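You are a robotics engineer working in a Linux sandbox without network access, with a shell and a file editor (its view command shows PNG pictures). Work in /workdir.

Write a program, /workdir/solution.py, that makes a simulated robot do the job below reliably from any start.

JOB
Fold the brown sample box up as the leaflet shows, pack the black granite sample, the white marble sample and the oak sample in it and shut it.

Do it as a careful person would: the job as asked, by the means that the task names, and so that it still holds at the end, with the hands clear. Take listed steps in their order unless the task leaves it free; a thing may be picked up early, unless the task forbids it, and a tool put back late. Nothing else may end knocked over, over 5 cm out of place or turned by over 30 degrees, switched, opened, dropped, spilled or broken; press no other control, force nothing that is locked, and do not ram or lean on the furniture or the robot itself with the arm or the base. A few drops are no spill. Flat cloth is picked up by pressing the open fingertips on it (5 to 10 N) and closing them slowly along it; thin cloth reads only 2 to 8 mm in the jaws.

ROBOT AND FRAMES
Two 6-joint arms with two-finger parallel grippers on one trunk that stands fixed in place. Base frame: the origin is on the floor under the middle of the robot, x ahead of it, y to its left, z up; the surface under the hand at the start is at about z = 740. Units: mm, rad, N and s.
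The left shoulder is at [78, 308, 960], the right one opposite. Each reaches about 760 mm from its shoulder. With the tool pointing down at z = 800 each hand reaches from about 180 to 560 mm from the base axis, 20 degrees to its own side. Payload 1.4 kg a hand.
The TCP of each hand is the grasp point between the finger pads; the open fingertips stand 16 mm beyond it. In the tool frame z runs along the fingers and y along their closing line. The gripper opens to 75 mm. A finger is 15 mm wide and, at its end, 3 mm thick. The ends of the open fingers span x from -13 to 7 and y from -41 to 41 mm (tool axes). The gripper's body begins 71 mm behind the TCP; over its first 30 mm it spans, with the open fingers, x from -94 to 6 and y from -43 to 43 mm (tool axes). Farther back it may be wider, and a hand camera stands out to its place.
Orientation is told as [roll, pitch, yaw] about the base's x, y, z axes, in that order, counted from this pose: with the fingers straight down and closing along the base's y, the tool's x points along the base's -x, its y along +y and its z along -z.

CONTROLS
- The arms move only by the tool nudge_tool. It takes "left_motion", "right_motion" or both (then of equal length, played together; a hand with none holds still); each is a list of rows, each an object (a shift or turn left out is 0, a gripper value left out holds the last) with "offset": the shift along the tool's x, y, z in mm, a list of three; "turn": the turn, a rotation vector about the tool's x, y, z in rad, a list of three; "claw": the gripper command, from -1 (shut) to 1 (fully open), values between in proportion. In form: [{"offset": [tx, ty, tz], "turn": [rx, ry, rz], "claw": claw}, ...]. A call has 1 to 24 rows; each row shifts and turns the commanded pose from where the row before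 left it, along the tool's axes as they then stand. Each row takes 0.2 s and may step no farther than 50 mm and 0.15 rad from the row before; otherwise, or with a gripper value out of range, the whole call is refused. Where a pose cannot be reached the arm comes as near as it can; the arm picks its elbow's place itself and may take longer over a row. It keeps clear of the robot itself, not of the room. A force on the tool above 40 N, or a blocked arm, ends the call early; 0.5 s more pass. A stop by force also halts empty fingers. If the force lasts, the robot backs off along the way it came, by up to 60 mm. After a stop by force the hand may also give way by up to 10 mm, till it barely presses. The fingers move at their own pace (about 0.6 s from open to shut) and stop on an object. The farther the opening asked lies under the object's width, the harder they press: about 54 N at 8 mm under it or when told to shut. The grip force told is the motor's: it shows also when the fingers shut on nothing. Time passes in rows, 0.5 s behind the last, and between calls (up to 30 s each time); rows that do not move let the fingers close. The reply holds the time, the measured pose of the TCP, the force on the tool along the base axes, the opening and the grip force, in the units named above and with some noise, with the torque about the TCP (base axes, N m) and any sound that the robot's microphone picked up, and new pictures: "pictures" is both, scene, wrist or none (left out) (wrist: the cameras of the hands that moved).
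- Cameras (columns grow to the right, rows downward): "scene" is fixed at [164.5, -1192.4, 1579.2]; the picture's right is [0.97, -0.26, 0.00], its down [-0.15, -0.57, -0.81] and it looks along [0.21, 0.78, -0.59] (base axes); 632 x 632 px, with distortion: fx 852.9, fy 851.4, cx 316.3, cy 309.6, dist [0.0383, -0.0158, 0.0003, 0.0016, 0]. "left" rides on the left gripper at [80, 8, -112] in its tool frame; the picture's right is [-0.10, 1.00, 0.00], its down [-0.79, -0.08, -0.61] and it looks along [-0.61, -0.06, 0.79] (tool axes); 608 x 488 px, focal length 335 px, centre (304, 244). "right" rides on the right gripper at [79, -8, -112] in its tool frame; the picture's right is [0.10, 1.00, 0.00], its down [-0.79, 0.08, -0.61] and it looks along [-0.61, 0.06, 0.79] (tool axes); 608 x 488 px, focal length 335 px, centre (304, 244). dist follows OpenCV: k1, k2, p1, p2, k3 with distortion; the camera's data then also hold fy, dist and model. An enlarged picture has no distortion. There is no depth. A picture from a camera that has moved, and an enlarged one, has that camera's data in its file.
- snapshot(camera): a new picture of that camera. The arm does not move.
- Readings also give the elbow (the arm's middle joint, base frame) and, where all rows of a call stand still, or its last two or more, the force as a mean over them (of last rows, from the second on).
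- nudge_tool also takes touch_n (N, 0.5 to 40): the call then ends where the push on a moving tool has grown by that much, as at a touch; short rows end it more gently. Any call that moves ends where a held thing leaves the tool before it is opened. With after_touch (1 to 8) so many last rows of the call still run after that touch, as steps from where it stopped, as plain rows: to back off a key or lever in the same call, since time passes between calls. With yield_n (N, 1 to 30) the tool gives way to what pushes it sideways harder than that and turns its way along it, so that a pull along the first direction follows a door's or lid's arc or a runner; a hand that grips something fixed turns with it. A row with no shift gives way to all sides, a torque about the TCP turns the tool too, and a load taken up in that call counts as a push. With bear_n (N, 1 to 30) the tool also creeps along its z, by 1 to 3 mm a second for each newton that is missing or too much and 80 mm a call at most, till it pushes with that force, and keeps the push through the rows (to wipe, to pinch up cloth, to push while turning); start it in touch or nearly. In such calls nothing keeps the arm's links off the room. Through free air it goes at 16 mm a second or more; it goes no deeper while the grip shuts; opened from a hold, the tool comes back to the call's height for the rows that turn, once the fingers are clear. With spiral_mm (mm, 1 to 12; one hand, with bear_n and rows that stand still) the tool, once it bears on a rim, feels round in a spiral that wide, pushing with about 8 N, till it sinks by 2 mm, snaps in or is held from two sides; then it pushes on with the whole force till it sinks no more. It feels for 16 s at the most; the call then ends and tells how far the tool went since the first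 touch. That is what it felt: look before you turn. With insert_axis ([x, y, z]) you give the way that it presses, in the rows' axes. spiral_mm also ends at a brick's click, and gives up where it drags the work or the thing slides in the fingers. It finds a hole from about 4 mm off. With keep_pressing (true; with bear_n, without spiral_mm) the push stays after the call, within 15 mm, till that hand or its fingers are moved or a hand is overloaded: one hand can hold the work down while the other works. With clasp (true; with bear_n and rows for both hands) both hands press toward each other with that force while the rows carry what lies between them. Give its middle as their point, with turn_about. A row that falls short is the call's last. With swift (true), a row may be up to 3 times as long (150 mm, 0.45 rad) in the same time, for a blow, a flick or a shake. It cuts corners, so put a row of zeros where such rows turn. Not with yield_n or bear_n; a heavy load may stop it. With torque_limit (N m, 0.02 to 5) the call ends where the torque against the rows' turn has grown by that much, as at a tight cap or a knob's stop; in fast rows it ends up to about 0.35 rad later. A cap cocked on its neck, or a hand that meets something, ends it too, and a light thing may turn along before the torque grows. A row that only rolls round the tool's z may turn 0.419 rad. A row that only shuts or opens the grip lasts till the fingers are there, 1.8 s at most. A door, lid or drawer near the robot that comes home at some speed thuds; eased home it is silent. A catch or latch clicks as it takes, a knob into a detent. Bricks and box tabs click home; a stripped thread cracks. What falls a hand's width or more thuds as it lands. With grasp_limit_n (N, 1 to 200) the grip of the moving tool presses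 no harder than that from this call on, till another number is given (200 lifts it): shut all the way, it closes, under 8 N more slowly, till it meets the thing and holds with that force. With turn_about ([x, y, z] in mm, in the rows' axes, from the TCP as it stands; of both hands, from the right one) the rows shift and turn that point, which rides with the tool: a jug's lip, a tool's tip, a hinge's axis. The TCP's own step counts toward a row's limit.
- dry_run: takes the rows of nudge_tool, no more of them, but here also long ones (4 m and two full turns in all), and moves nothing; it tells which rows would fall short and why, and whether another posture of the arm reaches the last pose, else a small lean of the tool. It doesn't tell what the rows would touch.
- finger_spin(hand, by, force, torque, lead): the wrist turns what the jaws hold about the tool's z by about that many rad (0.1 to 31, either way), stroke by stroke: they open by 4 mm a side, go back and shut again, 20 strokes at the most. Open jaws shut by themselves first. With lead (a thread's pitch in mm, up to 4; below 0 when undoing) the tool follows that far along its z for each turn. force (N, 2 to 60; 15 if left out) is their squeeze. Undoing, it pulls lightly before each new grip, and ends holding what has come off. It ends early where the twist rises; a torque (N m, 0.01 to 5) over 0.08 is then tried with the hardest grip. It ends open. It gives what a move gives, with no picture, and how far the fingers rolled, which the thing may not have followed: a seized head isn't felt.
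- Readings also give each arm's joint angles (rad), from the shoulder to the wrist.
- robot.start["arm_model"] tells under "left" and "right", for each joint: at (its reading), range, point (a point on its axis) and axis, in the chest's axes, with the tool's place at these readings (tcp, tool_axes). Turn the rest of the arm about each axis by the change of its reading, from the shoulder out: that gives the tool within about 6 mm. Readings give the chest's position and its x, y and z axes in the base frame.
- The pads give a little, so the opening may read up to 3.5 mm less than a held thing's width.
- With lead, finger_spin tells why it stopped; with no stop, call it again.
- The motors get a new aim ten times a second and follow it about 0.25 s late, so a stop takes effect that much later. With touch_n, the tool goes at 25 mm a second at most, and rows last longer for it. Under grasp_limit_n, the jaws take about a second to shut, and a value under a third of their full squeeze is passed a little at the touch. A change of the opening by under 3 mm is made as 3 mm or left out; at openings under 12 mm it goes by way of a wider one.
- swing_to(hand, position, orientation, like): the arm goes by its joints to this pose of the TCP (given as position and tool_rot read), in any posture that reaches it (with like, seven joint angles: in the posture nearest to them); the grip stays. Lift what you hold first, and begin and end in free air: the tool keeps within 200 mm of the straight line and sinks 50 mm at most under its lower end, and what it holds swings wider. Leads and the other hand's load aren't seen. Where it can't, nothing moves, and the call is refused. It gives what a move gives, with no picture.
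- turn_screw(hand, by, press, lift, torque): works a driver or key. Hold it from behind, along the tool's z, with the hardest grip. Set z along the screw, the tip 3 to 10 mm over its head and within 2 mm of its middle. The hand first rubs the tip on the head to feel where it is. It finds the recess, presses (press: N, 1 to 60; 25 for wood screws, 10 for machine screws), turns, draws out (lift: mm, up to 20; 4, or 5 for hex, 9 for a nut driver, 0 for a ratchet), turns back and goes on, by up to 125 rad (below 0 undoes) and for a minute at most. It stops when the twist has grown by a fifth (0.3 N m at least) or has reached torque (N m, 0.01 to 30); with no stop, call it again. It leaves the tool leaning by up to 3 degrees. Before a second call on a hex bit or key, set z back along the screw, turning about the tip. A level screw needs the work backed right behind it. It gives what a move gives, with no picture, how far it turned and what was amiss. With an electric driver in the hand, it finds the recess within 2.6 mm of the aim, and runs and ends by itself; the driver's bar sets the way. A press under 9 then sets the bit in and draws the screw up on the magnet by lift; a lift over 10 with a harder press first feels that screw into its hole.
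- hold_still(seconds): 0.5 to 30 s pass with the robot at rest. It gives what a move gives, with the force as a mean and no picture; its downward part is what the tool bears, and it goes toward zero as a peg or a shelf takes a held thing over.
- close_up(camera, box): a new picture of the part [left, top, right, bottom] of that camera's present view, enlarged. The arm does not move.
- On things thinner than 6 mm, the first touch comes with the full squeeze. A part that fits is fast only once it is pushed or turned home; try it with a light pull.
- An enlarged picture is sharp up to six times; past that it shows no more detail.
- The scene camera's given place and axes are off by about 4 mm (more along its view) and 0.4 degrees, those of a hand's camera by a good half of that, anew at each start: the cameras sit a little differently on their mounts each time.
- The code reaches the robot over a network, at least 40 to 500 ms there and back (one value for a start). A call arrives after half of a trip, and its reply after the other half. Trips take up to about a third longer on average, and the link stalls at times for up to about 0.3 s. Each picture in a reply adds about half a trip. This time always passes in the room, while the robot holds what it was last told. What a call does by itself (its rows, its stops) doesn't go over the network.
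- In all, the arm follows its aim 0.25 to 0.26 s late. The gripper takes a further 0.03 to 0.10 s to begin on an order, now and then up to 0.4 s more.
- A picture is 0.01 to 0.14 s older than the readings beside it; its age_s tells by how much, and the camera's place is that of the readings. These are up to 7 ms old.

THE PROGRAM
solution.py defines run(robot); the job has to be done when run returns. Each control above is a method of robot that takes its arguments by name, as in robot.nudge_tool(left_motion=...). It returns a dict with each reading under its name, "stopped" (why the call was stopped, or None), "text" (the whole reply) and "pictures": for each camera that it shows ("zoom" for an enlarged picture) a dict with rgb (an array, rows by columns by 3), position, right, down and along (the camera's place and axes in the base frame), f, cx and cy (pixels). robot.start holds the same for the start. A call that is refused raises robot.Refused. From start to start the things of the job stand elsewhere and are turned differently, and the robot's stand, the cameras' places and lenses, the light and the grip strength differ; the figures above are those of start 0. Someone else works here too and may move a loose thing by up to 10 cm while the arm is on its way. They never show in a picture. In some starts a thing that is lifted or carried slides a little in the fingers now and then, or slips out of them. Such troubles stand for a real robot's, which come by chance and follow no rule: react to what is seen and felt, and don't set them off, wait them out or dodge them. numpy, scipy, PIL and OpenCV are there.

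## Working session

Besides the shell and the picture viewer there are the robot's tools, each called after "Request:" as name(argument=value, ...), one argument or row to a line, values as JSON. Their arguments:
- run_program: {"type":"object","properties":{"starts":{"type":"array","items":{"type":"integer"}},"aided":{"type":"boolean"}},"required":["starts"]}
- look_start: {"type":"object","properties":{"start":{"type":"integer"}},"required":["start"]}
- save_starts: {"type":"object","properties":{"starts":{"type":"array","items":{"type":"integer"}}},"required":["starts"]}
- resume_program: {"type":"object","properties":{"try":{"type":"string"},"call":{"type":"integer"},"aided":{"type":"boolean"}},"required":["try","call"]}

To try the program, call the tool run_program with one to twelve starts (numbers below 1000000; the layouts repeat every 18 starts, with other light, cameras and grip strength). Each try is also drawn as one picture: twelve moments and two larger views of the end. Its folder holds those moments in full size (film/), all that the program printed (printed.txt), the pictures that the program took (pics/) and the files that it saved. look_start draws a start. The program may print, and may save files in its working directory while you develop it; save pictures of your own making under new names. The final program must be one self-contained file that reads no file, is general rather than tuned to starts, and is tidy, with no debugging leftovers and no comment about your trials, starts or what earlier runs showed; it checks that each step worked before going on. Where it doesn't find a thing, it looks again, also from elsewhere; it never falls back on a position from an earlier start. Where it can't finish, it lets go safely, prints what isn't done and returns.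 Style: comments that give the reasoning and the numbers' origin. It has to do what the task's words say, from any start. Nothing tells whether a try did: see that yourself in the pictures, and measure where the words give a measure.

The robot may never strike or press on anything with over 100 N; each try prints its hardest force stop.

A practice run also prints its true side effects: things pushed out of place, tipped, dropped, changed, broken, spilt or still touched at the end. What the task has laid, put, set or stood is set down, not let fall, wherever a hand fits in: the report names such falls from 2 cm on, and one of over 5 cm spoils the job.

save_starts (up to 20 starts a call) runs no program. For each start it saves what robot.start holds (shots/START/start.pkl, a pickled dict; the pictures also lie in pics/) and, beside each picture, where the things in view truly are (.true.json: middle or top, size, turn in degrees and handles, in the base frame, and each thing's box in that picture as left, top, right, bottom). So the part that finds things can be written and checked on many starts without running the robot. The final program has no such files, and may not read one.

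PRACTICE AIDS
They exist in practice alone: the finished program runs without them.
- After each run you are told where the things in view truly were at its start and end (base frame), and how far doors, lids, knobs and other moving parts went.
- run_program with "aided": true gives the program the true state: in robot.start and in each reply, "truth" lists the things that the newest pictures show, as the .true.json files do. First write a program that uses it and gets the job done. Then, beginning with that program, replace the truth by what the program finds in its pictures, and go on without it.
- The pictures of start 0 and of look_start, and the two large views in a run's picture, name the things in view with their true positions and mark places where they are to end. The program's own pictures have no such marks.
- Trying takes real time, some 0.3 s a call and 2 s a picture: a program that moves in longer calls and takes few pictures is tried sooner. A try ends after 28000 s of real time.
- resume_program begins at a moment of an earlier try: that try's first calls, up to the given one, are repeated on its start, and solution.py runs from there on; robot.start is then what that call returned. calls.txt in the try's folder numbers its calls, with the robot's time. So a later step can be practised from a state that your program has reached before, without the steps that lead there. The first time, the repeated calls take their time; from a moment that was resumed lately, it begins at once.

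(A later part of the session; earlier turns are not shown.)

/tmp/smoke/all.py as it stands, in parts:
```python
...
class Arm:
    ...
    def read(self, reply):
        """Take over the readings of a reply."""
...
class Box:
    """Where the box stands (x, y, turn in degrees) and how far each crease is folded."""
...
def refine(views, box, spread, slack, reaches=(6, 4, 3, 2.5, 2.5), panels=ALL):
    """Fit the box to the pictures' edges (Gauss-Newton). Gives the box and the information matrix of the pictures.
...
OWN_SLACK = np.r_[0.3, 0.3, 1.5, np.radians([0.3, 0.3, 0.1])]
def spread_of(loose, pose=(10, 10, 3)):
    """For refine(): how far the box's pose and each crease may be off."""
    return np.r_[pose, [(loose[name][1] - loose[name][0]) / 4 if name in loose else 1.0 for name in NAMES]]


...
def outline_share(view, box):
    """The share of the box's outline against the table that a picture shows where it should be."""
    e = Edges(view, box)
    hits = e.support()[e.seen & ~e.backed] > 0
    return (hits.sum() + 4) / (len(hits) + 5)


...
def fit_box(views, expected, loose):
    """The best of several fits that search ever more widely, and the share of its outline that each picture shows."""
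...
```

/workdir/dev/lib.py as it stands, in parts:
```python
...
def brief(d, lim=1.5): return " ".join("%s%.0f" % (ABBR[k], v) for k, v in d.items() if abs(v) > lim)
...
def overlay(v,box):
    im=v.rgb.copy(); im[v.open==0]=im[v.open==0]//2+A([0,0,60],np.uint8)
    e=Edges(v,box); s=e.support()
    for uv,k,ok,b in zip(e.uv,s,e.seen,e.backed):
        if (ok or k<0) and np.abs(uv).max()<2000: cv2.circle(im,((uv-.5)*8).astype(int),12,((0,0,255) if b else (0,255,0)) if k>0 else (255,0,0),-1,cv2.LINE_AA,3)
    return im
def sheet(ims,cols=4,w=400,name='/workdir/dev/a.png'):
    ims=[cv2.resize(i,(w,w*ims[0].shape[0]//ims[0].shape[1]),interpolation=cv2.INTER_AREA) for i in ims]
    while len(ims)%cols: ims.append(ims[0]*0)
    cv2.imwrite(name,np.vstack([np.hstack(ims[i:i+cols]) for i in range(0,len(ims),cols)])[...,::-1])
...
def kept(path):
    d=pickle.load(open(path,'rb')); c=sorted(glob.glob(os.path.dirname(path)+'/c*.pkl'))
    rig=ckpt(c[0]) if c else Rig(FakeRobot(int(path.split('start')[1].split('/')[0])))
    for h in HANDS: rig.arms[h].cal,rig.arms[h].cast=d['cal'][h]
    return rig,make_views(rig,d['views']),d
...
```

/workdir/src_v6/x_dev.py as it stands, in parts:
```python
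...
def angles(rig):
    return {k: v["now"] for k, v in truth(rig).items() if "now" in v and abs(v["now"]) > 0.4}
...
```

```bash
cd /workdir; cut -c1-170 runs/084_start112/log.txt
```

```text
STEP flap call 403 t0 
    choose right 0 [  0.   0.  -1. -44.]
     405 t734  r(-1,-296,72.3) e(-1,0,-1) w59.7 g0 F1 front89 top90 inner89 ffe90 ns89 nfe90 nbe96 box(4,1,-0)^0
    glance r [ 4.3  0.5 -0.7] 0.99
     407 t737  r(-2,-296,8.9) e(-2,1,0) w59.7 g0 F2 
     408 t739  r(1,-296,1.0) e(1,0,3) w59.7 g0 F6 
     409 t746  r(2,-296,1.4) e(1,0,2) w52.9 g13 F25 
     410 t749  r(3,-290,8.0) e(1,4,-1) w40.8 g0 F18 flap6
     411 t752  r(3,-283,16.8) e(1,3,-2) w40.0 g0 F23 
     412 t754  r(6,-307,1.6) e(4,-7,0) w61.3 g0 F6 
     413 t756  r(5,-301,74.8) e(4,-2,-0) w61.3 g0 F-2 
     416 t759  r(-79,-255,140.9) e(-1,-2,-1) w75.1 g0 F-0 fs89
  look 417 rr [0.99, 1.0] [337.7 -56.6  10. ] flap6 | err [ 1.2 -1.2 -0.5]  cpu0.5
STEP flap call 417 t759 
    choose right 0 [  0.   0.  -1. -44.]
     419 t761  r(1,-295,72.8) e(1,1,-1) w61.0 g0 F1 
    glance r [-0.4  0.4  0.2] 0.99
     421 t764  r(-1,-296,8.3) e(-1,-0,-0) w61.0 g0 F3 
     422 t766  r(0,-297,1.0) e(0,-1,3) w61.0 g0 F5 
     423 t773  r(1,-297,1.4) e(1,-0,2) w52.4 g11 F24 
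     424 t776  r(1,-294,9.4) e(0,1,0) w51.0 g8 F21 flap26
     425 t778  r(1,-286,17.9) e(-0,0,-0) w41.6 g6 F21 flap61
     426 t781  r(6,-307,1.6) e(5,-6,0) w61.0 g0 F5 flap30
     427 t783  r(4,-301,75.1) e(3,-0,0) w61.0 g0 F-3 
     430 t786  r(-72,-245,133.7) e(-2,0,-0) w75.1 g0 F0 
  look 431 rr [0.99, 0.99] [337.3 -56.9  10.2] flap27 | err [ 0.8 -1.5 -0.3] flap-3 cpu0.5
STEP inspection call 431 t786 
     432 t788 swing 
     434 t792  l(-83,-58,123.9) e(-2,-2,0) w75.1 g0 F-0 fbe84
     437 t795  l(-14,-45,120.3) e(1,2,-5) w75.1 g0 F-0 
  look 438 ll [0.94, 0.95] [336.3 -57.4  10.2] fbe82 nbe96 | err [-0.2 -2.  -0.3] flap-3 cpu0.7
STEP far back ear call 438 t795 
    stance left 21
    stance right 16
  site [336.3 -57.4  10.2] [356.3 -17.4  -4.8] [62, 0] [14, 0, 0]
    choose left 0 ('near side', 1, -30, 0, 1)
     439 t800  l(-13,-46,121.5) e(0,1,-4) w40.0 g0 F1 
     441 t804  l(-73,1,92.7) e(20,-29,16) w40.0 g0 F0 
     442 t807  l(-92,31,73.7) e(1,1,-3) w40.0 g0 F-1 
    glance l [-1.9  0.4  0.2] 0.86
     444 t809  l(-91,34,20.8) e(0,4,-1) w40.0 g0 F2 
     445 t814  l(-92,32,18.6) e(-0,2,-3) w2.7 g12 F3 
     446 t817  l(-53,88,18.8) e(-1,0,-3) w2.7 g12 F-3  box(26,35,-15)^0
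     447 t818  l(-53,88,18.8) e(-1,0,-3) w39.7 g0 F1  box(26,35,-15)^0
     448 t820  l(-52,87,72.6) e(-0,-1,-2) w39.7 g0 F-3  box(26,35,-15)^0
     451 t823  l(-75,26,167.7) e(0,1,-2) w74.8 g0 F1 
  look 452 ll [0.75, 1.0] [353.3 -18.2  -4. ]  | err [-0.2 -0.8  0.5] flap-3 cpu1.0
STEP far back ear call 452 t823 
    stance right 19
     454 t828  l(-46,-191,73.3) e(-1,-0,-3) w59.7 g0 F1 
     455 t830  r(-23,-294,134.2) e(-2,0,0) w0.0 g45 F-1 
     457 t835  r(56,-103,68.9) e(-3,4,-1) w0.0 g45 F1 
    glance r [ 2.1 -0.7 -0.4] 0.92
     459 t837  l(-46,-192,11.6) e(-1,-2,-2) w59.7 g0 F2 
     460 t839  l(-47,-191,5.6) e(-1,-1,3) w59.7 g0 F4 
     461 t840  l(-47,-191,5.8) e(0,-0,1) w59.7 g0 F12 
     462 t844  r(64,-53,21.1) e(0,-4,2) w0.0 g45 F2 fbe152
     463 t847  r(63,-51,21.1) e(-0,-3,2) w0.0 g45 F2 
     464 t848  r(59,-102,18.4) e(-3,-1,-1) w0.0 g46 F2 fbe90
     465 t850  r(64,-101,75.4) e(2,0,0) w0.0 g45 F-3 
     466 t852  l(-47,-189,71.5) e(0,2,-3) w59.7 g0 F-4 
     470 t856  r(-19,-13,164.6) e(-1,1,-1) w75.1 g0 F-3 
  look 471 lrr [0.99, 0.84, 0.89] [354.4 -19.1  -4.3] fs89 fbe89 | err [ 0.9 -1.7  0.2] flap-3 cpu0.6
STEP inspection call 471 t856 setbacks 1
     473 t861  r(34,-53,134.5) e(0,-3,-1) w75.1 g0 F-1 
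     476 t865  r(-56,-366,161.6) e(1,1,2) w75.1 g0 F2 
     478 t869  l(-132,-55,171.4) e(0,3,-1) w74.8 g0 F-0 
  look 479 rl [0.92, 0.97] [353.2 -19.2  -4.1] fbe87 nbe96 | err [-0.4 -1.8  0.4] flap-3 cpu1.5
STEP back wall call 479 t869 
    stance right 22
    stance right 23
  site [353.2 -19.2  -4.1] [343.2  -9.2   0.9] [12, 0] [0, 0, 0]
    choose left 0 ('near side', 1, -30, 0, 1)
     481 t876  l(-95,32,75.3) e(-2,2,-1) w39.7 g0 F-0 
    glance l [-1.4  2.2  0.3] 0.88
     483 t878  l(-95,35,20.6) e(-4,5,-1) w39.7 g0 F2 
     484 t882  l(-94,33,19.4) e(-2,3,-2) w2.7 g15 F3  box(-3,1,0)^0
     485 t886  l(-101,31,19.4) e(2,1,-2) w2.7 g12 F-1  box(-8,6,4)^0
     486 t888  l(-101,31,19.4) e(2,1,-2) w39.7 g0 F0  box(-8,6,4)^0
     487 t889  l(-100,30,73.4) e(2,-0,-2) w39.7 g0 F-3  box(-8,6,4)^0
     490 t892  l(-74,41,206.1) e(-3,0,-0) w74.8 g0 F-3 
     493 t895  l(-65,-11,147.2) e(-1,2,-1) w74.8 g0 F-3 
  look 494 lll [0.71, 0.97, 0.95] [346.  -11.    0.5]  | err [ 1.5 -0.6 -0. ] flap-3 cpu2.1
STEP back wall call 494 t895 
    stance right 23
     496 t900  l(29,21,71.8) e(-1,1,-4) w59.7 g0 F-2 
     498 t902  r(-2,-313,70.5) e(-2,-1,-2) w50.0 g0 F2 
    glance r [-0.6 -1.1  0.1] 0.93
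     500 t904  l(29,23,10.7) e(-2,2,-2) w59.7 g0 F3 
     501 t906  l(29,21,5.3) e(-2,0,3) w59.7 g0 F4 
     502 t908  l(29,21,5.6) e(1,-0,2) w59.7 g0 F16 
     503 t909  r(-4,-311,16.6) e(-4,1,-0) w50.0 g0 F4 
     504 t913  r(-0,-289,13.4) e(-0,1,1) w2.4 g27 F-2 flap53
     505 t918  r(1,-200,178.4) e(1,-1,-1) w2.4 g28 F-7 back47 lid10 flap23
     506 t920  r(0,-278,79.8) e(0,-0,-2) w2.4 g27 F1 back19 lid1 flap36
     507 t921  r(0,-279,80.1) e(0,-1,-1) w44.8 g0 F1 back17 flap30
     508 t922  r(6,-301,115.8) e(6,-0,2) w44.8 g0 F-2 
     509 t923  r(-2,-338,57.7) e(-2,1,-0) w0.0 g46 F0 
     510 t928  r(-1,-108,176.0) e(-1,-68,3) w0.0 g45 F-0 back74 lid11
     511 t932  r(-2,-45,171.7) e(-2,-5,-1) w0.0 g46 F-2 back91 lid17
     512 t934  r(-3,-234,101.6) e(-3,-1,1) w0.0 g45 F2 lid4
     513 t935  r(1,-277,111.2) e(1,0,0) w0.0 g45 F0 back40
     514 t937  l(31,19,74.0) e(2,-2,-1) w59.7 g0 F-3 
     517 t941  r(-53,-265,241.9) e(-0,1,2) w74.8 g0 F1 
  look 518 lr [0.68, 0.92] [346.7  -4.9   0.8] back36 lid9 flap30 | err [1.1 5.5 0.2] back-4 lid4 cpu1.6
STEP far wing call 518 t941 
    stance right 12
    twist far wing right (1, 0) [35.6  0. ] [ 51.6 110. ]
     520 t945  l(19,22,71.8) e(19,22,-1) w59.7 g0 F-0  box(-1,-6,-0)^0
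     521 t946  l(9,22,72.0) e(9,22,-1) w59.7 g0 F0  box(-1,-6,-0)^0
     522 t948  l(-3,17,73.6) e(-3,17,1) w59.7 g0 F-1  box(-1,-6,-0)^0
     523 t949  l(-6,8,74.4) e(-6,8,1) w59.7 g0 F-0  box(-1,-6,-0)^0
     524 t951  l(-0,3,72.9) e(-0,3,-0) w59.7 g0 F-1  box(-1,-6,-0)^0
     526 t952  r(11,-261,219.3) e(-103,-27,79) w55.9 g0 F-2  box(-1,-6,-0)^0
     527 t954  r(74,-248,176.3) e(-40,-14,36) w55.9 g0 F-2  box(-1,-6,-0)^0
     528 t955  r(112,-236,136.6) e(-1,-2,-4) w55.9 g0 F-0  box(-1,-6,-0)^0
    glance r [ 1.2 -2.7  0. ] 0.97
     530 t957  l(-1,5,12.7) e(0,2,3) w59.7 g0 F2 
     531 t958  l(2,3,10.1) e(3,0,0) w59.7 g0 F3 
     532 t960  l(-2,4,2.4) e(-1,1,3) w59.7 g0 F5 
     533 t961  l(-2,4,2.3) e(-0,1,3) w59.7 g0 F4 
     534 t962  l(-1,4,2.9) e(1,0,2) w59.4 g0 F17 
     535 t964  r(110,-212,116.7) e(-4,-7,4) w55.9 g0 F1 
     536 t964  r(112,-206,112.5) e(-2,-1,0) w55.9 g0 F2 
     537 t966  r(111,-205,111.6) e(-3,0,-1) w24.8 g0 F2 
     538 t968  r(111,-205,111.0) e(-3,0,-1) w11.9 g0 F1 
     539 t969  r(111,-205,111.2) e(-3,0,-1) w2.4 g26 F2 
     540 t971  r(111,-194,121.1) e(34,-47,-34) w2.4 g25 F-2 back43 fw11
     541 t972  r(106,-178,135.1) e(29,-31,-20) w2.4 g26 F-1 back47 fw38
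     542 t974  r(96,-163,145.1) e(19,-15,-10) w2.4 g25 F0 back50 fw66
     543 t975  r(84,-151,151.3) e(7,-4,-4) w2.4 g26 F0 back54 flap25 fw93
     544 t976  r(78,-148,152.9) e(1,-0,-2) w2.4 g25 F-1 back55 flap14 fw107
     545 t980 hold_ l(-1,4,2.7) e(1,0,2) w59.7 g0 F17 
     546 t982  r(83,-150,152.0) e(-17,17,7) w2.4 g26 F-3 flap22 fw96 box(-2,-4,-0)^0
     547 t983  r(94,-162,146.2) e(-5,5,1) w2.4 g26 F-2 back51 fw69 box(-2,-4,-0)^0
     548 t984  r(98,-165,144.5) e(-2,2,-0) w2.4 g26 F-2 fw62 box(-2,-4,-0)^0
     549 t986  r(96,-178,137.2) e(-3,37,-28) w40.5 g0 F2 back39 fw61 box(-2,-4,-0)^0
     550 t987  r(102,-206,157.7) e(2,10,-8) w40.5 g0 F-3  box(-2,-4,-0)^0
     551 t988  r(100,-214,167.7) e(1,1,2) w40.5 g0 F-3  box(-2,-4,-0)^0
     552 t990  l(-1,4,30.8) e(1,-0,-44) w59.7 g0 F-3  box(-2,-4,-0)^0
     553 t991  l(-1,3,74.5) e(1,-1,-0) w59.7 g0 F-4  box(-2,-4,-0)^0
     556 t993  r(52,-213,170.6) e(31,-36,-83) w75.1 g0 F0  box(-2,-4,-0)^0
     557 t995  r(11,-225,181.6) e(-10,-47,-72) w75.1 g0 F1  box(-2,-4,-0)^0
     558 t996  r(11,-206,222.7) e(-10,-29,-31) w75.1 g0 F-2  box(-2,-4,-0)^0
     559 t998  r(20,-176,257.1) e(-1,2,4) w75.1 g0 F-3  box(-2,-4,-0)^0
  look 560 lr [0.81, 0.85] [348.6 -12.5   0.3] back37 flap21 fw60 | err [ 3.1 -1.1 -0.2]  cpu1.9
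STEP far wing call 560 t998 
    stance right 46
    twist far wing right (1, 45) [37.1 94.3] [ 69.1 152. ]
     562 t1002  l(-14,18,74.6) e(-44,-2,-2) w59.7 g0 F-0  box(-3,1,0)^0
     563 t1003  l(-14,30,74.9) e(-44,10,-1) w59.7 g0 F-2  box(-3,1,0)^0
     564 t1005  l(-1,36,72.3) e(-31,16,-4) w59.7 g0 F-0  box(-3,1,0)^0
     565 t1006  l(17,29,72.0) e(-13,9,-4) w59.7 g0 F-1  box(-3,1,0)^0
     566 t1007  l(29,21,73.3) e(-1,1,-3) w59.7 g0 F-1  box(-3,1,0)^0
     568 t1009  r(67,-178,204.0) e(-30,5,37) w55.9 g0 F-3  box(-3,1,0)^0
     569 t1010  r(95,-183,164.0) e(-2,0,-4) w55.9 g0 F-1  box(-3,1,0)^0
    glance r [-1.2 -0.8  0.7] 0.83
     571 t1012  l(29,22,15.8) e(-2,2,3) w59.7 g0 F2 
     572 t1013  l(32,20,14.3) e(1,-1,1) w59.7 g0 F2 
     573 t1015  l(30,21,5.6) e(-1,1,3) w59.7 g0 F4 
     574 t1016  l(30,21,5.6) e(-1,0,3) w59.7 g0 F5 
     575 t1017  l(31,21,5.6) e(1,0,1) w59.4 g0 F17 
     576 t1018  r(95,-184,136.9) e(-4,-0,9) w55.9 g0 F3 
     577 t1019  r(96,-184,129.4) e(-3,-1,2) w55.9 g0 F3 
     578 t1021  r(92,-182,129.7) e(7,-1,-0) w25.4 g0 F-0 fw63
     579 t1022  r(91,-181,131.3) e(7,-0,1) w12.4 g1 F0 fw74
     580 t1024  r(84,-183,130.4) e(-0,-2,1) w2.2 g24 F-0 fw93
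     581 t1026  r(75,-161,145.3) e(11,-50,-15) w2.2 g24 F1 fw110
     582 t1027  r(64,-132,157.2) e(0,-21,-3) w2.4 g27 F-1 back60 lid5 fw134
     583 t1028  r(63,-115,161.2) e(-1,-4,1) w2.4 g27 F-2 back66 lid7 fw147
     584 t1041 hold_ l(32,21,5.6) e(2,-0,1) w59.4 g0 F18 
     585 t1042  r(69,-124,160.1) e(-15,57,30) w2.2 g25 F-2 back63 lid5 fw137
     586 t1044  r(81,-154,148.7) e(-4,27,19) w1.9 g24 F-1 fw113
     587 t1045  r(91,-178,133.8) e(7,3,4) w2.2 g25 F-2 lid4 fw95
     588 t1047  r(90,-177,143.3) e(5,4,-32) w40.2 g0 F-3 fw88
     589 t1048  r(87,-178,177.2) e(2,3,2) w40.2 g0 F-2 back39
     590 t1050  l(31,19,32.5) e(1,-2,-43) w59.7 g0 F-3 
     591 t1051  l(31,19,74.8) e(1,-2,-0) w59.7 g0 F-4 
     594 t1053  r(34,-202,255.5) e(16,4,-11) w75.1 g0 F3 
     595 t1054  r(17,-205,270.9) e(-2,1,5) w75.1 g0 F2 
     598 t1058  l(29,-33,213.7) e(2,-9,9) w74.8 g0 F-2 
     599 t1059  l(27,-27,211.8) e(0,-3,7) w74.8 g0 F-2 
     602 t1063  l(-40,-19,239.4) e(-4,-3,-3) w74.8 g0 F2 
     603 t1064  l(-35,-17,241.9) e(0,-1,-0) w74.8 g0 F3 
     606 t1070  l(-87,-46,220.2) e(-2,-2,-5) w74.8 g0 F-3 
     607 t1070  l(-86,-43,222.3) e(-1,1,-3) w74.8 g0 F-2 
  look 608 lrlll [0.59, 0.84, 0.98, 0.97, 0.95] [348.8 -12.2   2.8] back36 flap22 fw86 | err [1.3 0.2 0.3] lid5 cpu11.7
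STEP near wing call 608 t1070 
    stance right 36
    stance right 25
  site [348.8 -12.2   2.8] [338.8  -2.2   0.3] [12, 0] [0, 0, 0]
    choose left 0 ('near side', 1, -30, 0, 1)
     610 t1087  l(-94,32,75.9) e(-1,2,-1) w39.7 g0 F3 
    glance l [-2.  -0.8 -0.1] 0.96
     612 t1088  l(-93,33,21.3) e(-1,3,-0) w39.7 g0 F3 
     613 t1093  l(-93,30,19.9) e(-1,0,-2) w2.7 g12 F2 
     614 t1096  l(-98,46,21.4) e(-1,1,-0) w2.7 g13 F-2  box(-9,13,-2)^1
     615 t1098  l(-98,46,21.4) e(-1,1,-0) w39.7 g0 F0  box(-9,13,-2)^0
     616 t1100  l(-97,44,74.5) e(1,-1,-0) w39.7 g0 F-3  box(-9,13,-2)^0
     619 t1102  l(-31,75,201.4) e(1,1,3) w74.8 g0 F-2 
  look 620 ll [0.63, 0.99] [339.1  -2.4   0.7]  | err [ 1.6 -2.   0.2] lid5 cpu0.4
STEP near wing call 620 t1102 
    stance right 25
    twist near wing right (1, 20) [60.5 34. ] [ 36.5 152. ]
     622 t1105  l(-18,54,166.4) e(-48,54,93) w59.7 g0 F-3 
     623 t1106  l(6,23,117.3) e(-24,23,44) w59.7 g0 F-2 
     624 t1108  l(26,1,71.4) e(-4,1,-2) w59.7 g0 F0 
     625 t1109  r(25,-216,270.7) e(-2,0,4) w55.9 g0 F3 
     627 t1111  r(-33,-200,245.1) e(92,8,95) w55.9 g0 F2 
     628 t1112  r(-83,-198,210.4) e(42,10,60) w55.9 g0 F2 
     629 t1114  r(-121,-206,165.1) e(4,2,15) w55.9 g0 F2 
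     630 t1115  r(-127,-209,151.1) e(-2,-0,1) w55.9 g0 F3 
    glance r [-2.4  0.7  0.1] 0.86
     632 t1116  l(30,0,12.0) e(-3,1,2) w59.7 g0 F2 
     633 t1117  l(32,-2,9.9) e(-1,-1,-0) w59.7 g0 F2 
     634 t1119  l(32,-2,2.3) e(-0,-1,3) w59.7 g0 F3 
     635 t1120  l(32,-2,2.1) e(-0,-1,3) w59.7 g0 F4 
     636 t1121  l(33,-2,2.5) e(1,-0,2) w59.4 g0 F17 
     637 t1123  r(-119,-205,125.3) e(-5,-3,13) w55.9 g0 F4 
     638 t1124  r(-114,-203,111.7) e(-1,-0,-1) w55.9 g0 F2 
     639 t1125  r(-114,-161,144.2) e(-5,-28,-13) w24.6 g0 F-2 back55
     640 t1127  r(-114,-137,155.2) e(-5,-5,-2) w11.9 g0 F-3 back64 nw3
     641 t1129  r(-110,-132,157.9) e(-1,0,1) w2.4 g24 F-4 back60 nw33
     642 t1130  r(-106,-134,157.7) e(-43,59,36) w2.4 g25 F-2 back58 nw45
     643 t1132  r(-93,-143,155.4) e(-30,50,34) w2.4 g25 F-2 back52 lid8 nw73
     644 t1133  r(-78,-157,148.7) e(-16,36,27) w2.4 g24 F-1 back46 nw101
     645 t1135  r(-66,-177,135.4) e(-3,16,14) w2.4 g24 F-1 back39 nw129
     646 t1136  r(-58,-194,121.3) e(4,-1,-0) w2.4 g24 F1 back35 flap7 nw149
     647 t1149 hold_ l(33,-1,1.9) e(1,1,1) w59.7 g0 F18 
     648 t1150  r(-63,-182,131.3) e(24,-30,-19) w2.4 g24 F1 back39 lid7 flap17 nw137
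     649 t1152  r(-74,-161,145.8) e(13,-10,-5) w2.2 g23 F2 back45 nw110
     650 t1153  r(-85,-149,152.4) e(2,3,2) w2.2 g24 F2 back49 lid8 nw90
     651 t1155  r(-89,-166,140.6) e(-2,26,-35) w40.2 g0 F1 back39 lid4
     652 t1156  r(-83,-185,154.0) e(4,8,-22) w40.2 g0 F-3 
     653 t1157  r(-87,-191,175.6) e(1,2,0) w40.2 g0 F-3 
     654 t1159  l(33,-2,30.8) e(1,-0,-44) w59.7 g0 F-2 
     655 t1160  l(34,-3,74.1) e(2,-1,-1) w59.7 g0 F-3 
     658 t1162  r(-66,-180,220.7) e(0,1,1) w75.1 g0 F-2 
     659 t1163  r(-65,-181,220.9) e(1,-0,1) w75.1 g0 F-2 
  look 660 lr [0.92, 0.94] [338.4  -1.7   0.9] back37 flap17 nw87 | err [ 0.9 -2.3  0.4]  cpu0.7
STEP flap in call 660 t1163 
    stance right 40
    twist flap right (-1, 110) [36.8 33.6] [36.8 95. ]
     662 t1166  l(23,19,73.3) e(-7,-21,-3) w59.7 g0 F-1 
     663 t1168  l(25,35,72.3) e(-5,-5,-4) w59.7 g0 F-1 
     664 t1169  l(27,43,73.3) e(-3,3,-3) w59.7 g0 F-1 
     665 t1170  l(30,40,74.8) e(0,0,-1) w59.7 g0 F-1 
     667 t1172  r(-59,-196,209.6) e(-46,45,21) w55.9 g0 F3 
     668 t1173  r(-50,-208,202.2) e(-36,32,14) w55.9 g0 F2 
     669 t1174  r(-39,-221,195.4) e(-25,20,7) w55.9 g0 F2 
     670 t1176  r(-24,-234,189.5) e(-10,7,1) w55.9 g0 F3 
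     671 t1177  r(-15,-241,187.1) e(-2,-1,-1) w55.9 g0 F3 
    glance r [-0.9 -0.8  0.2] 0.69
     673 t1179  l(29,43,14.7) e(-3,3,2) w59.7 g0 F2  box(0,3,-1)^0
     674 t1180  l(32,41,13.4) e(1,0,0) w59.7 g0 F3  box(0,3,-1)^0
     675 t1181  l(31,41,5.7) e(-1,1,4) w59.7 g0 F4  box(0,3,-1)^0
     676 t1182  l(31,41,5.6) e(-0,1,3) w59.7 g0 F5  box(0,3,-1)^0
     677 t1184  l(31,42,5.7) e(0,0,1) w59.4 g0 F17  box(0,3,-1)^0
     678 t1185  r(-5,-235,159.3) e(-5,-2,8) w55.9 g0 F2  box(0,3,-1)^0
     679 t1186  r(1,-234,152.0) e(1,-1,1) w55.9 g0 F2  box(0,3,-1)^0
     680 t1188  r(-0,-232,151.7) e(-0,-3,-1) w25.1 g0 F-3 
     681 t1189  r(-0,-231,153.0) e(-0,-2,0) w11.9 g0 F-3 flap20
     682 t1191  r(-0,-229,153.3) e(-0,0,1) w2.4 g25 F0 flap34
     683 t1193  r(0,-223,154.5) e(0,-7,7) w2.4 g25 F-2 lid6 flap54
     684 t1194  r(0,-218,149.6) e(0,-2,2) w2.4 g25 F0 flap82
     685 t1195  r(0,-216,147.3) e(0,0,-0) w2.4 g25 F1 flap96
     686 t1199 hold_ l(31,42,5.2) e(0,1,1) w59.7 g0 F18 
     687 t1200  r(-0,-216,152.6) e(-0,8,-0) w2.4 g25 F2 flap81
     688 t1202  r(1,-223,155.0) e(1,2,2) w2.4 g25 F2 flap55
     689 t1204  r(-3,-223,164.5) e(13,-5,-30) w40.5 g0 F-4 lid4 flap54
     690 t1206  r(-14,-219,196.2) e(1,-1,2) w40.5 g0 F-4 
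     691 t1207  l(32,39,33.3) e(2,-2,-42) w59.7 g0 F-3 
     692 t1208  l(32,40,76.3) e(2,-2,1) w59.7 g0 F-3 
     695 t1210  r(-69,-119,235.1) e(1,-2,1) w75.1 g0 F-4 
     696 t1211  r(-71,-118,235.4) e(-0,-1,2) w75.1 g0 F-3 
     699 t1214  l(9,17,200.0) e(5,1,6) w74.8 g0 F-2 
     700 t1215  l(8,18,199.6) e(4,2,5) w74.8 g0 F-4 
     703 t1219  l(-47,37,253.0) e(-2,-1,0) w74.8 g0 F2 
     704 t1220  l(-43,40,254.0) e(2,2,1) w74.8 g0 F2 
     707 t1224  r(-69,-168,217.1) e(-2,-4,-0) w75.1 g0 F2 
     708 t1225  r(-67,-166,217.9) e(0,-1,1) w75.1 g0 F3 
  look 709 lrllr [0.74, 0.96, 0.93, 0.99, 0.96] [338.2  -0.4   0.8] back37 flap52 | err [0.6 0.  0.3] lid4 back-3 cpu8.8
STEP black sample call 709 t1225 
END real 1355 sim 1225 cpu 55
```

```bash
cd /workdir; cat > dev/sh2.py <<'E'
exec(open('/workdir/dev/lib.py').read())
ims=[]
for f in sys.argv[1:]:
    rig,views,d=kept(glob.glob('/workdir/runs/'+f+'*')[0])
    exp=Box(*d['expected'])
    if d['kind']=='look':
        views=views[:3]; box,sh=fit_box(views,exp,d['loose'])
    else: box=refine(views,exp,spread_of({}, (2, 2, 0.5)), [OWN_SLACK], (12, 8, 5, 3, 2.5))[0]
    print(f,[round(outline_share(v,box),2) for v in views],box.pose-d['pose'],brief({k:box.angles[k]-v for k,v in d['angles'].items()}))
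    ims+=[overlay(v,box) for v in views[:2]]
sheet(ims,3,608)
E
python3 dev/sh2.py 084_start112/v0518 084_start112/v0608 084_start112/v0672 084_start112/v0570
```

```text
084_start112/v0518 [np.float64(0.9), np.float64(0.92)] [1.1 5.5 0.2] top-2 inner2 back-4 lid4 fs-3 fbe-2 ns-2
084_start112/v0608 [np.float64(0.79), np.float64(0.99), np.float64(0.99)] [ 1.9 -0.1  0.8] top-2 inner2 lid2 fs-2 fbe-2 ns-2 back-2
084_start112/v0672 [np.float64(0.98)] [-0.  -3.1  0.6] top-2 inner2 lid3 flap-2 fbe-2 nw-2
084_start112/v0570 [np.float64(0.96)] [ 1.9 -1.9  0.4] top-2 inner2 lid3 fbe-2
```

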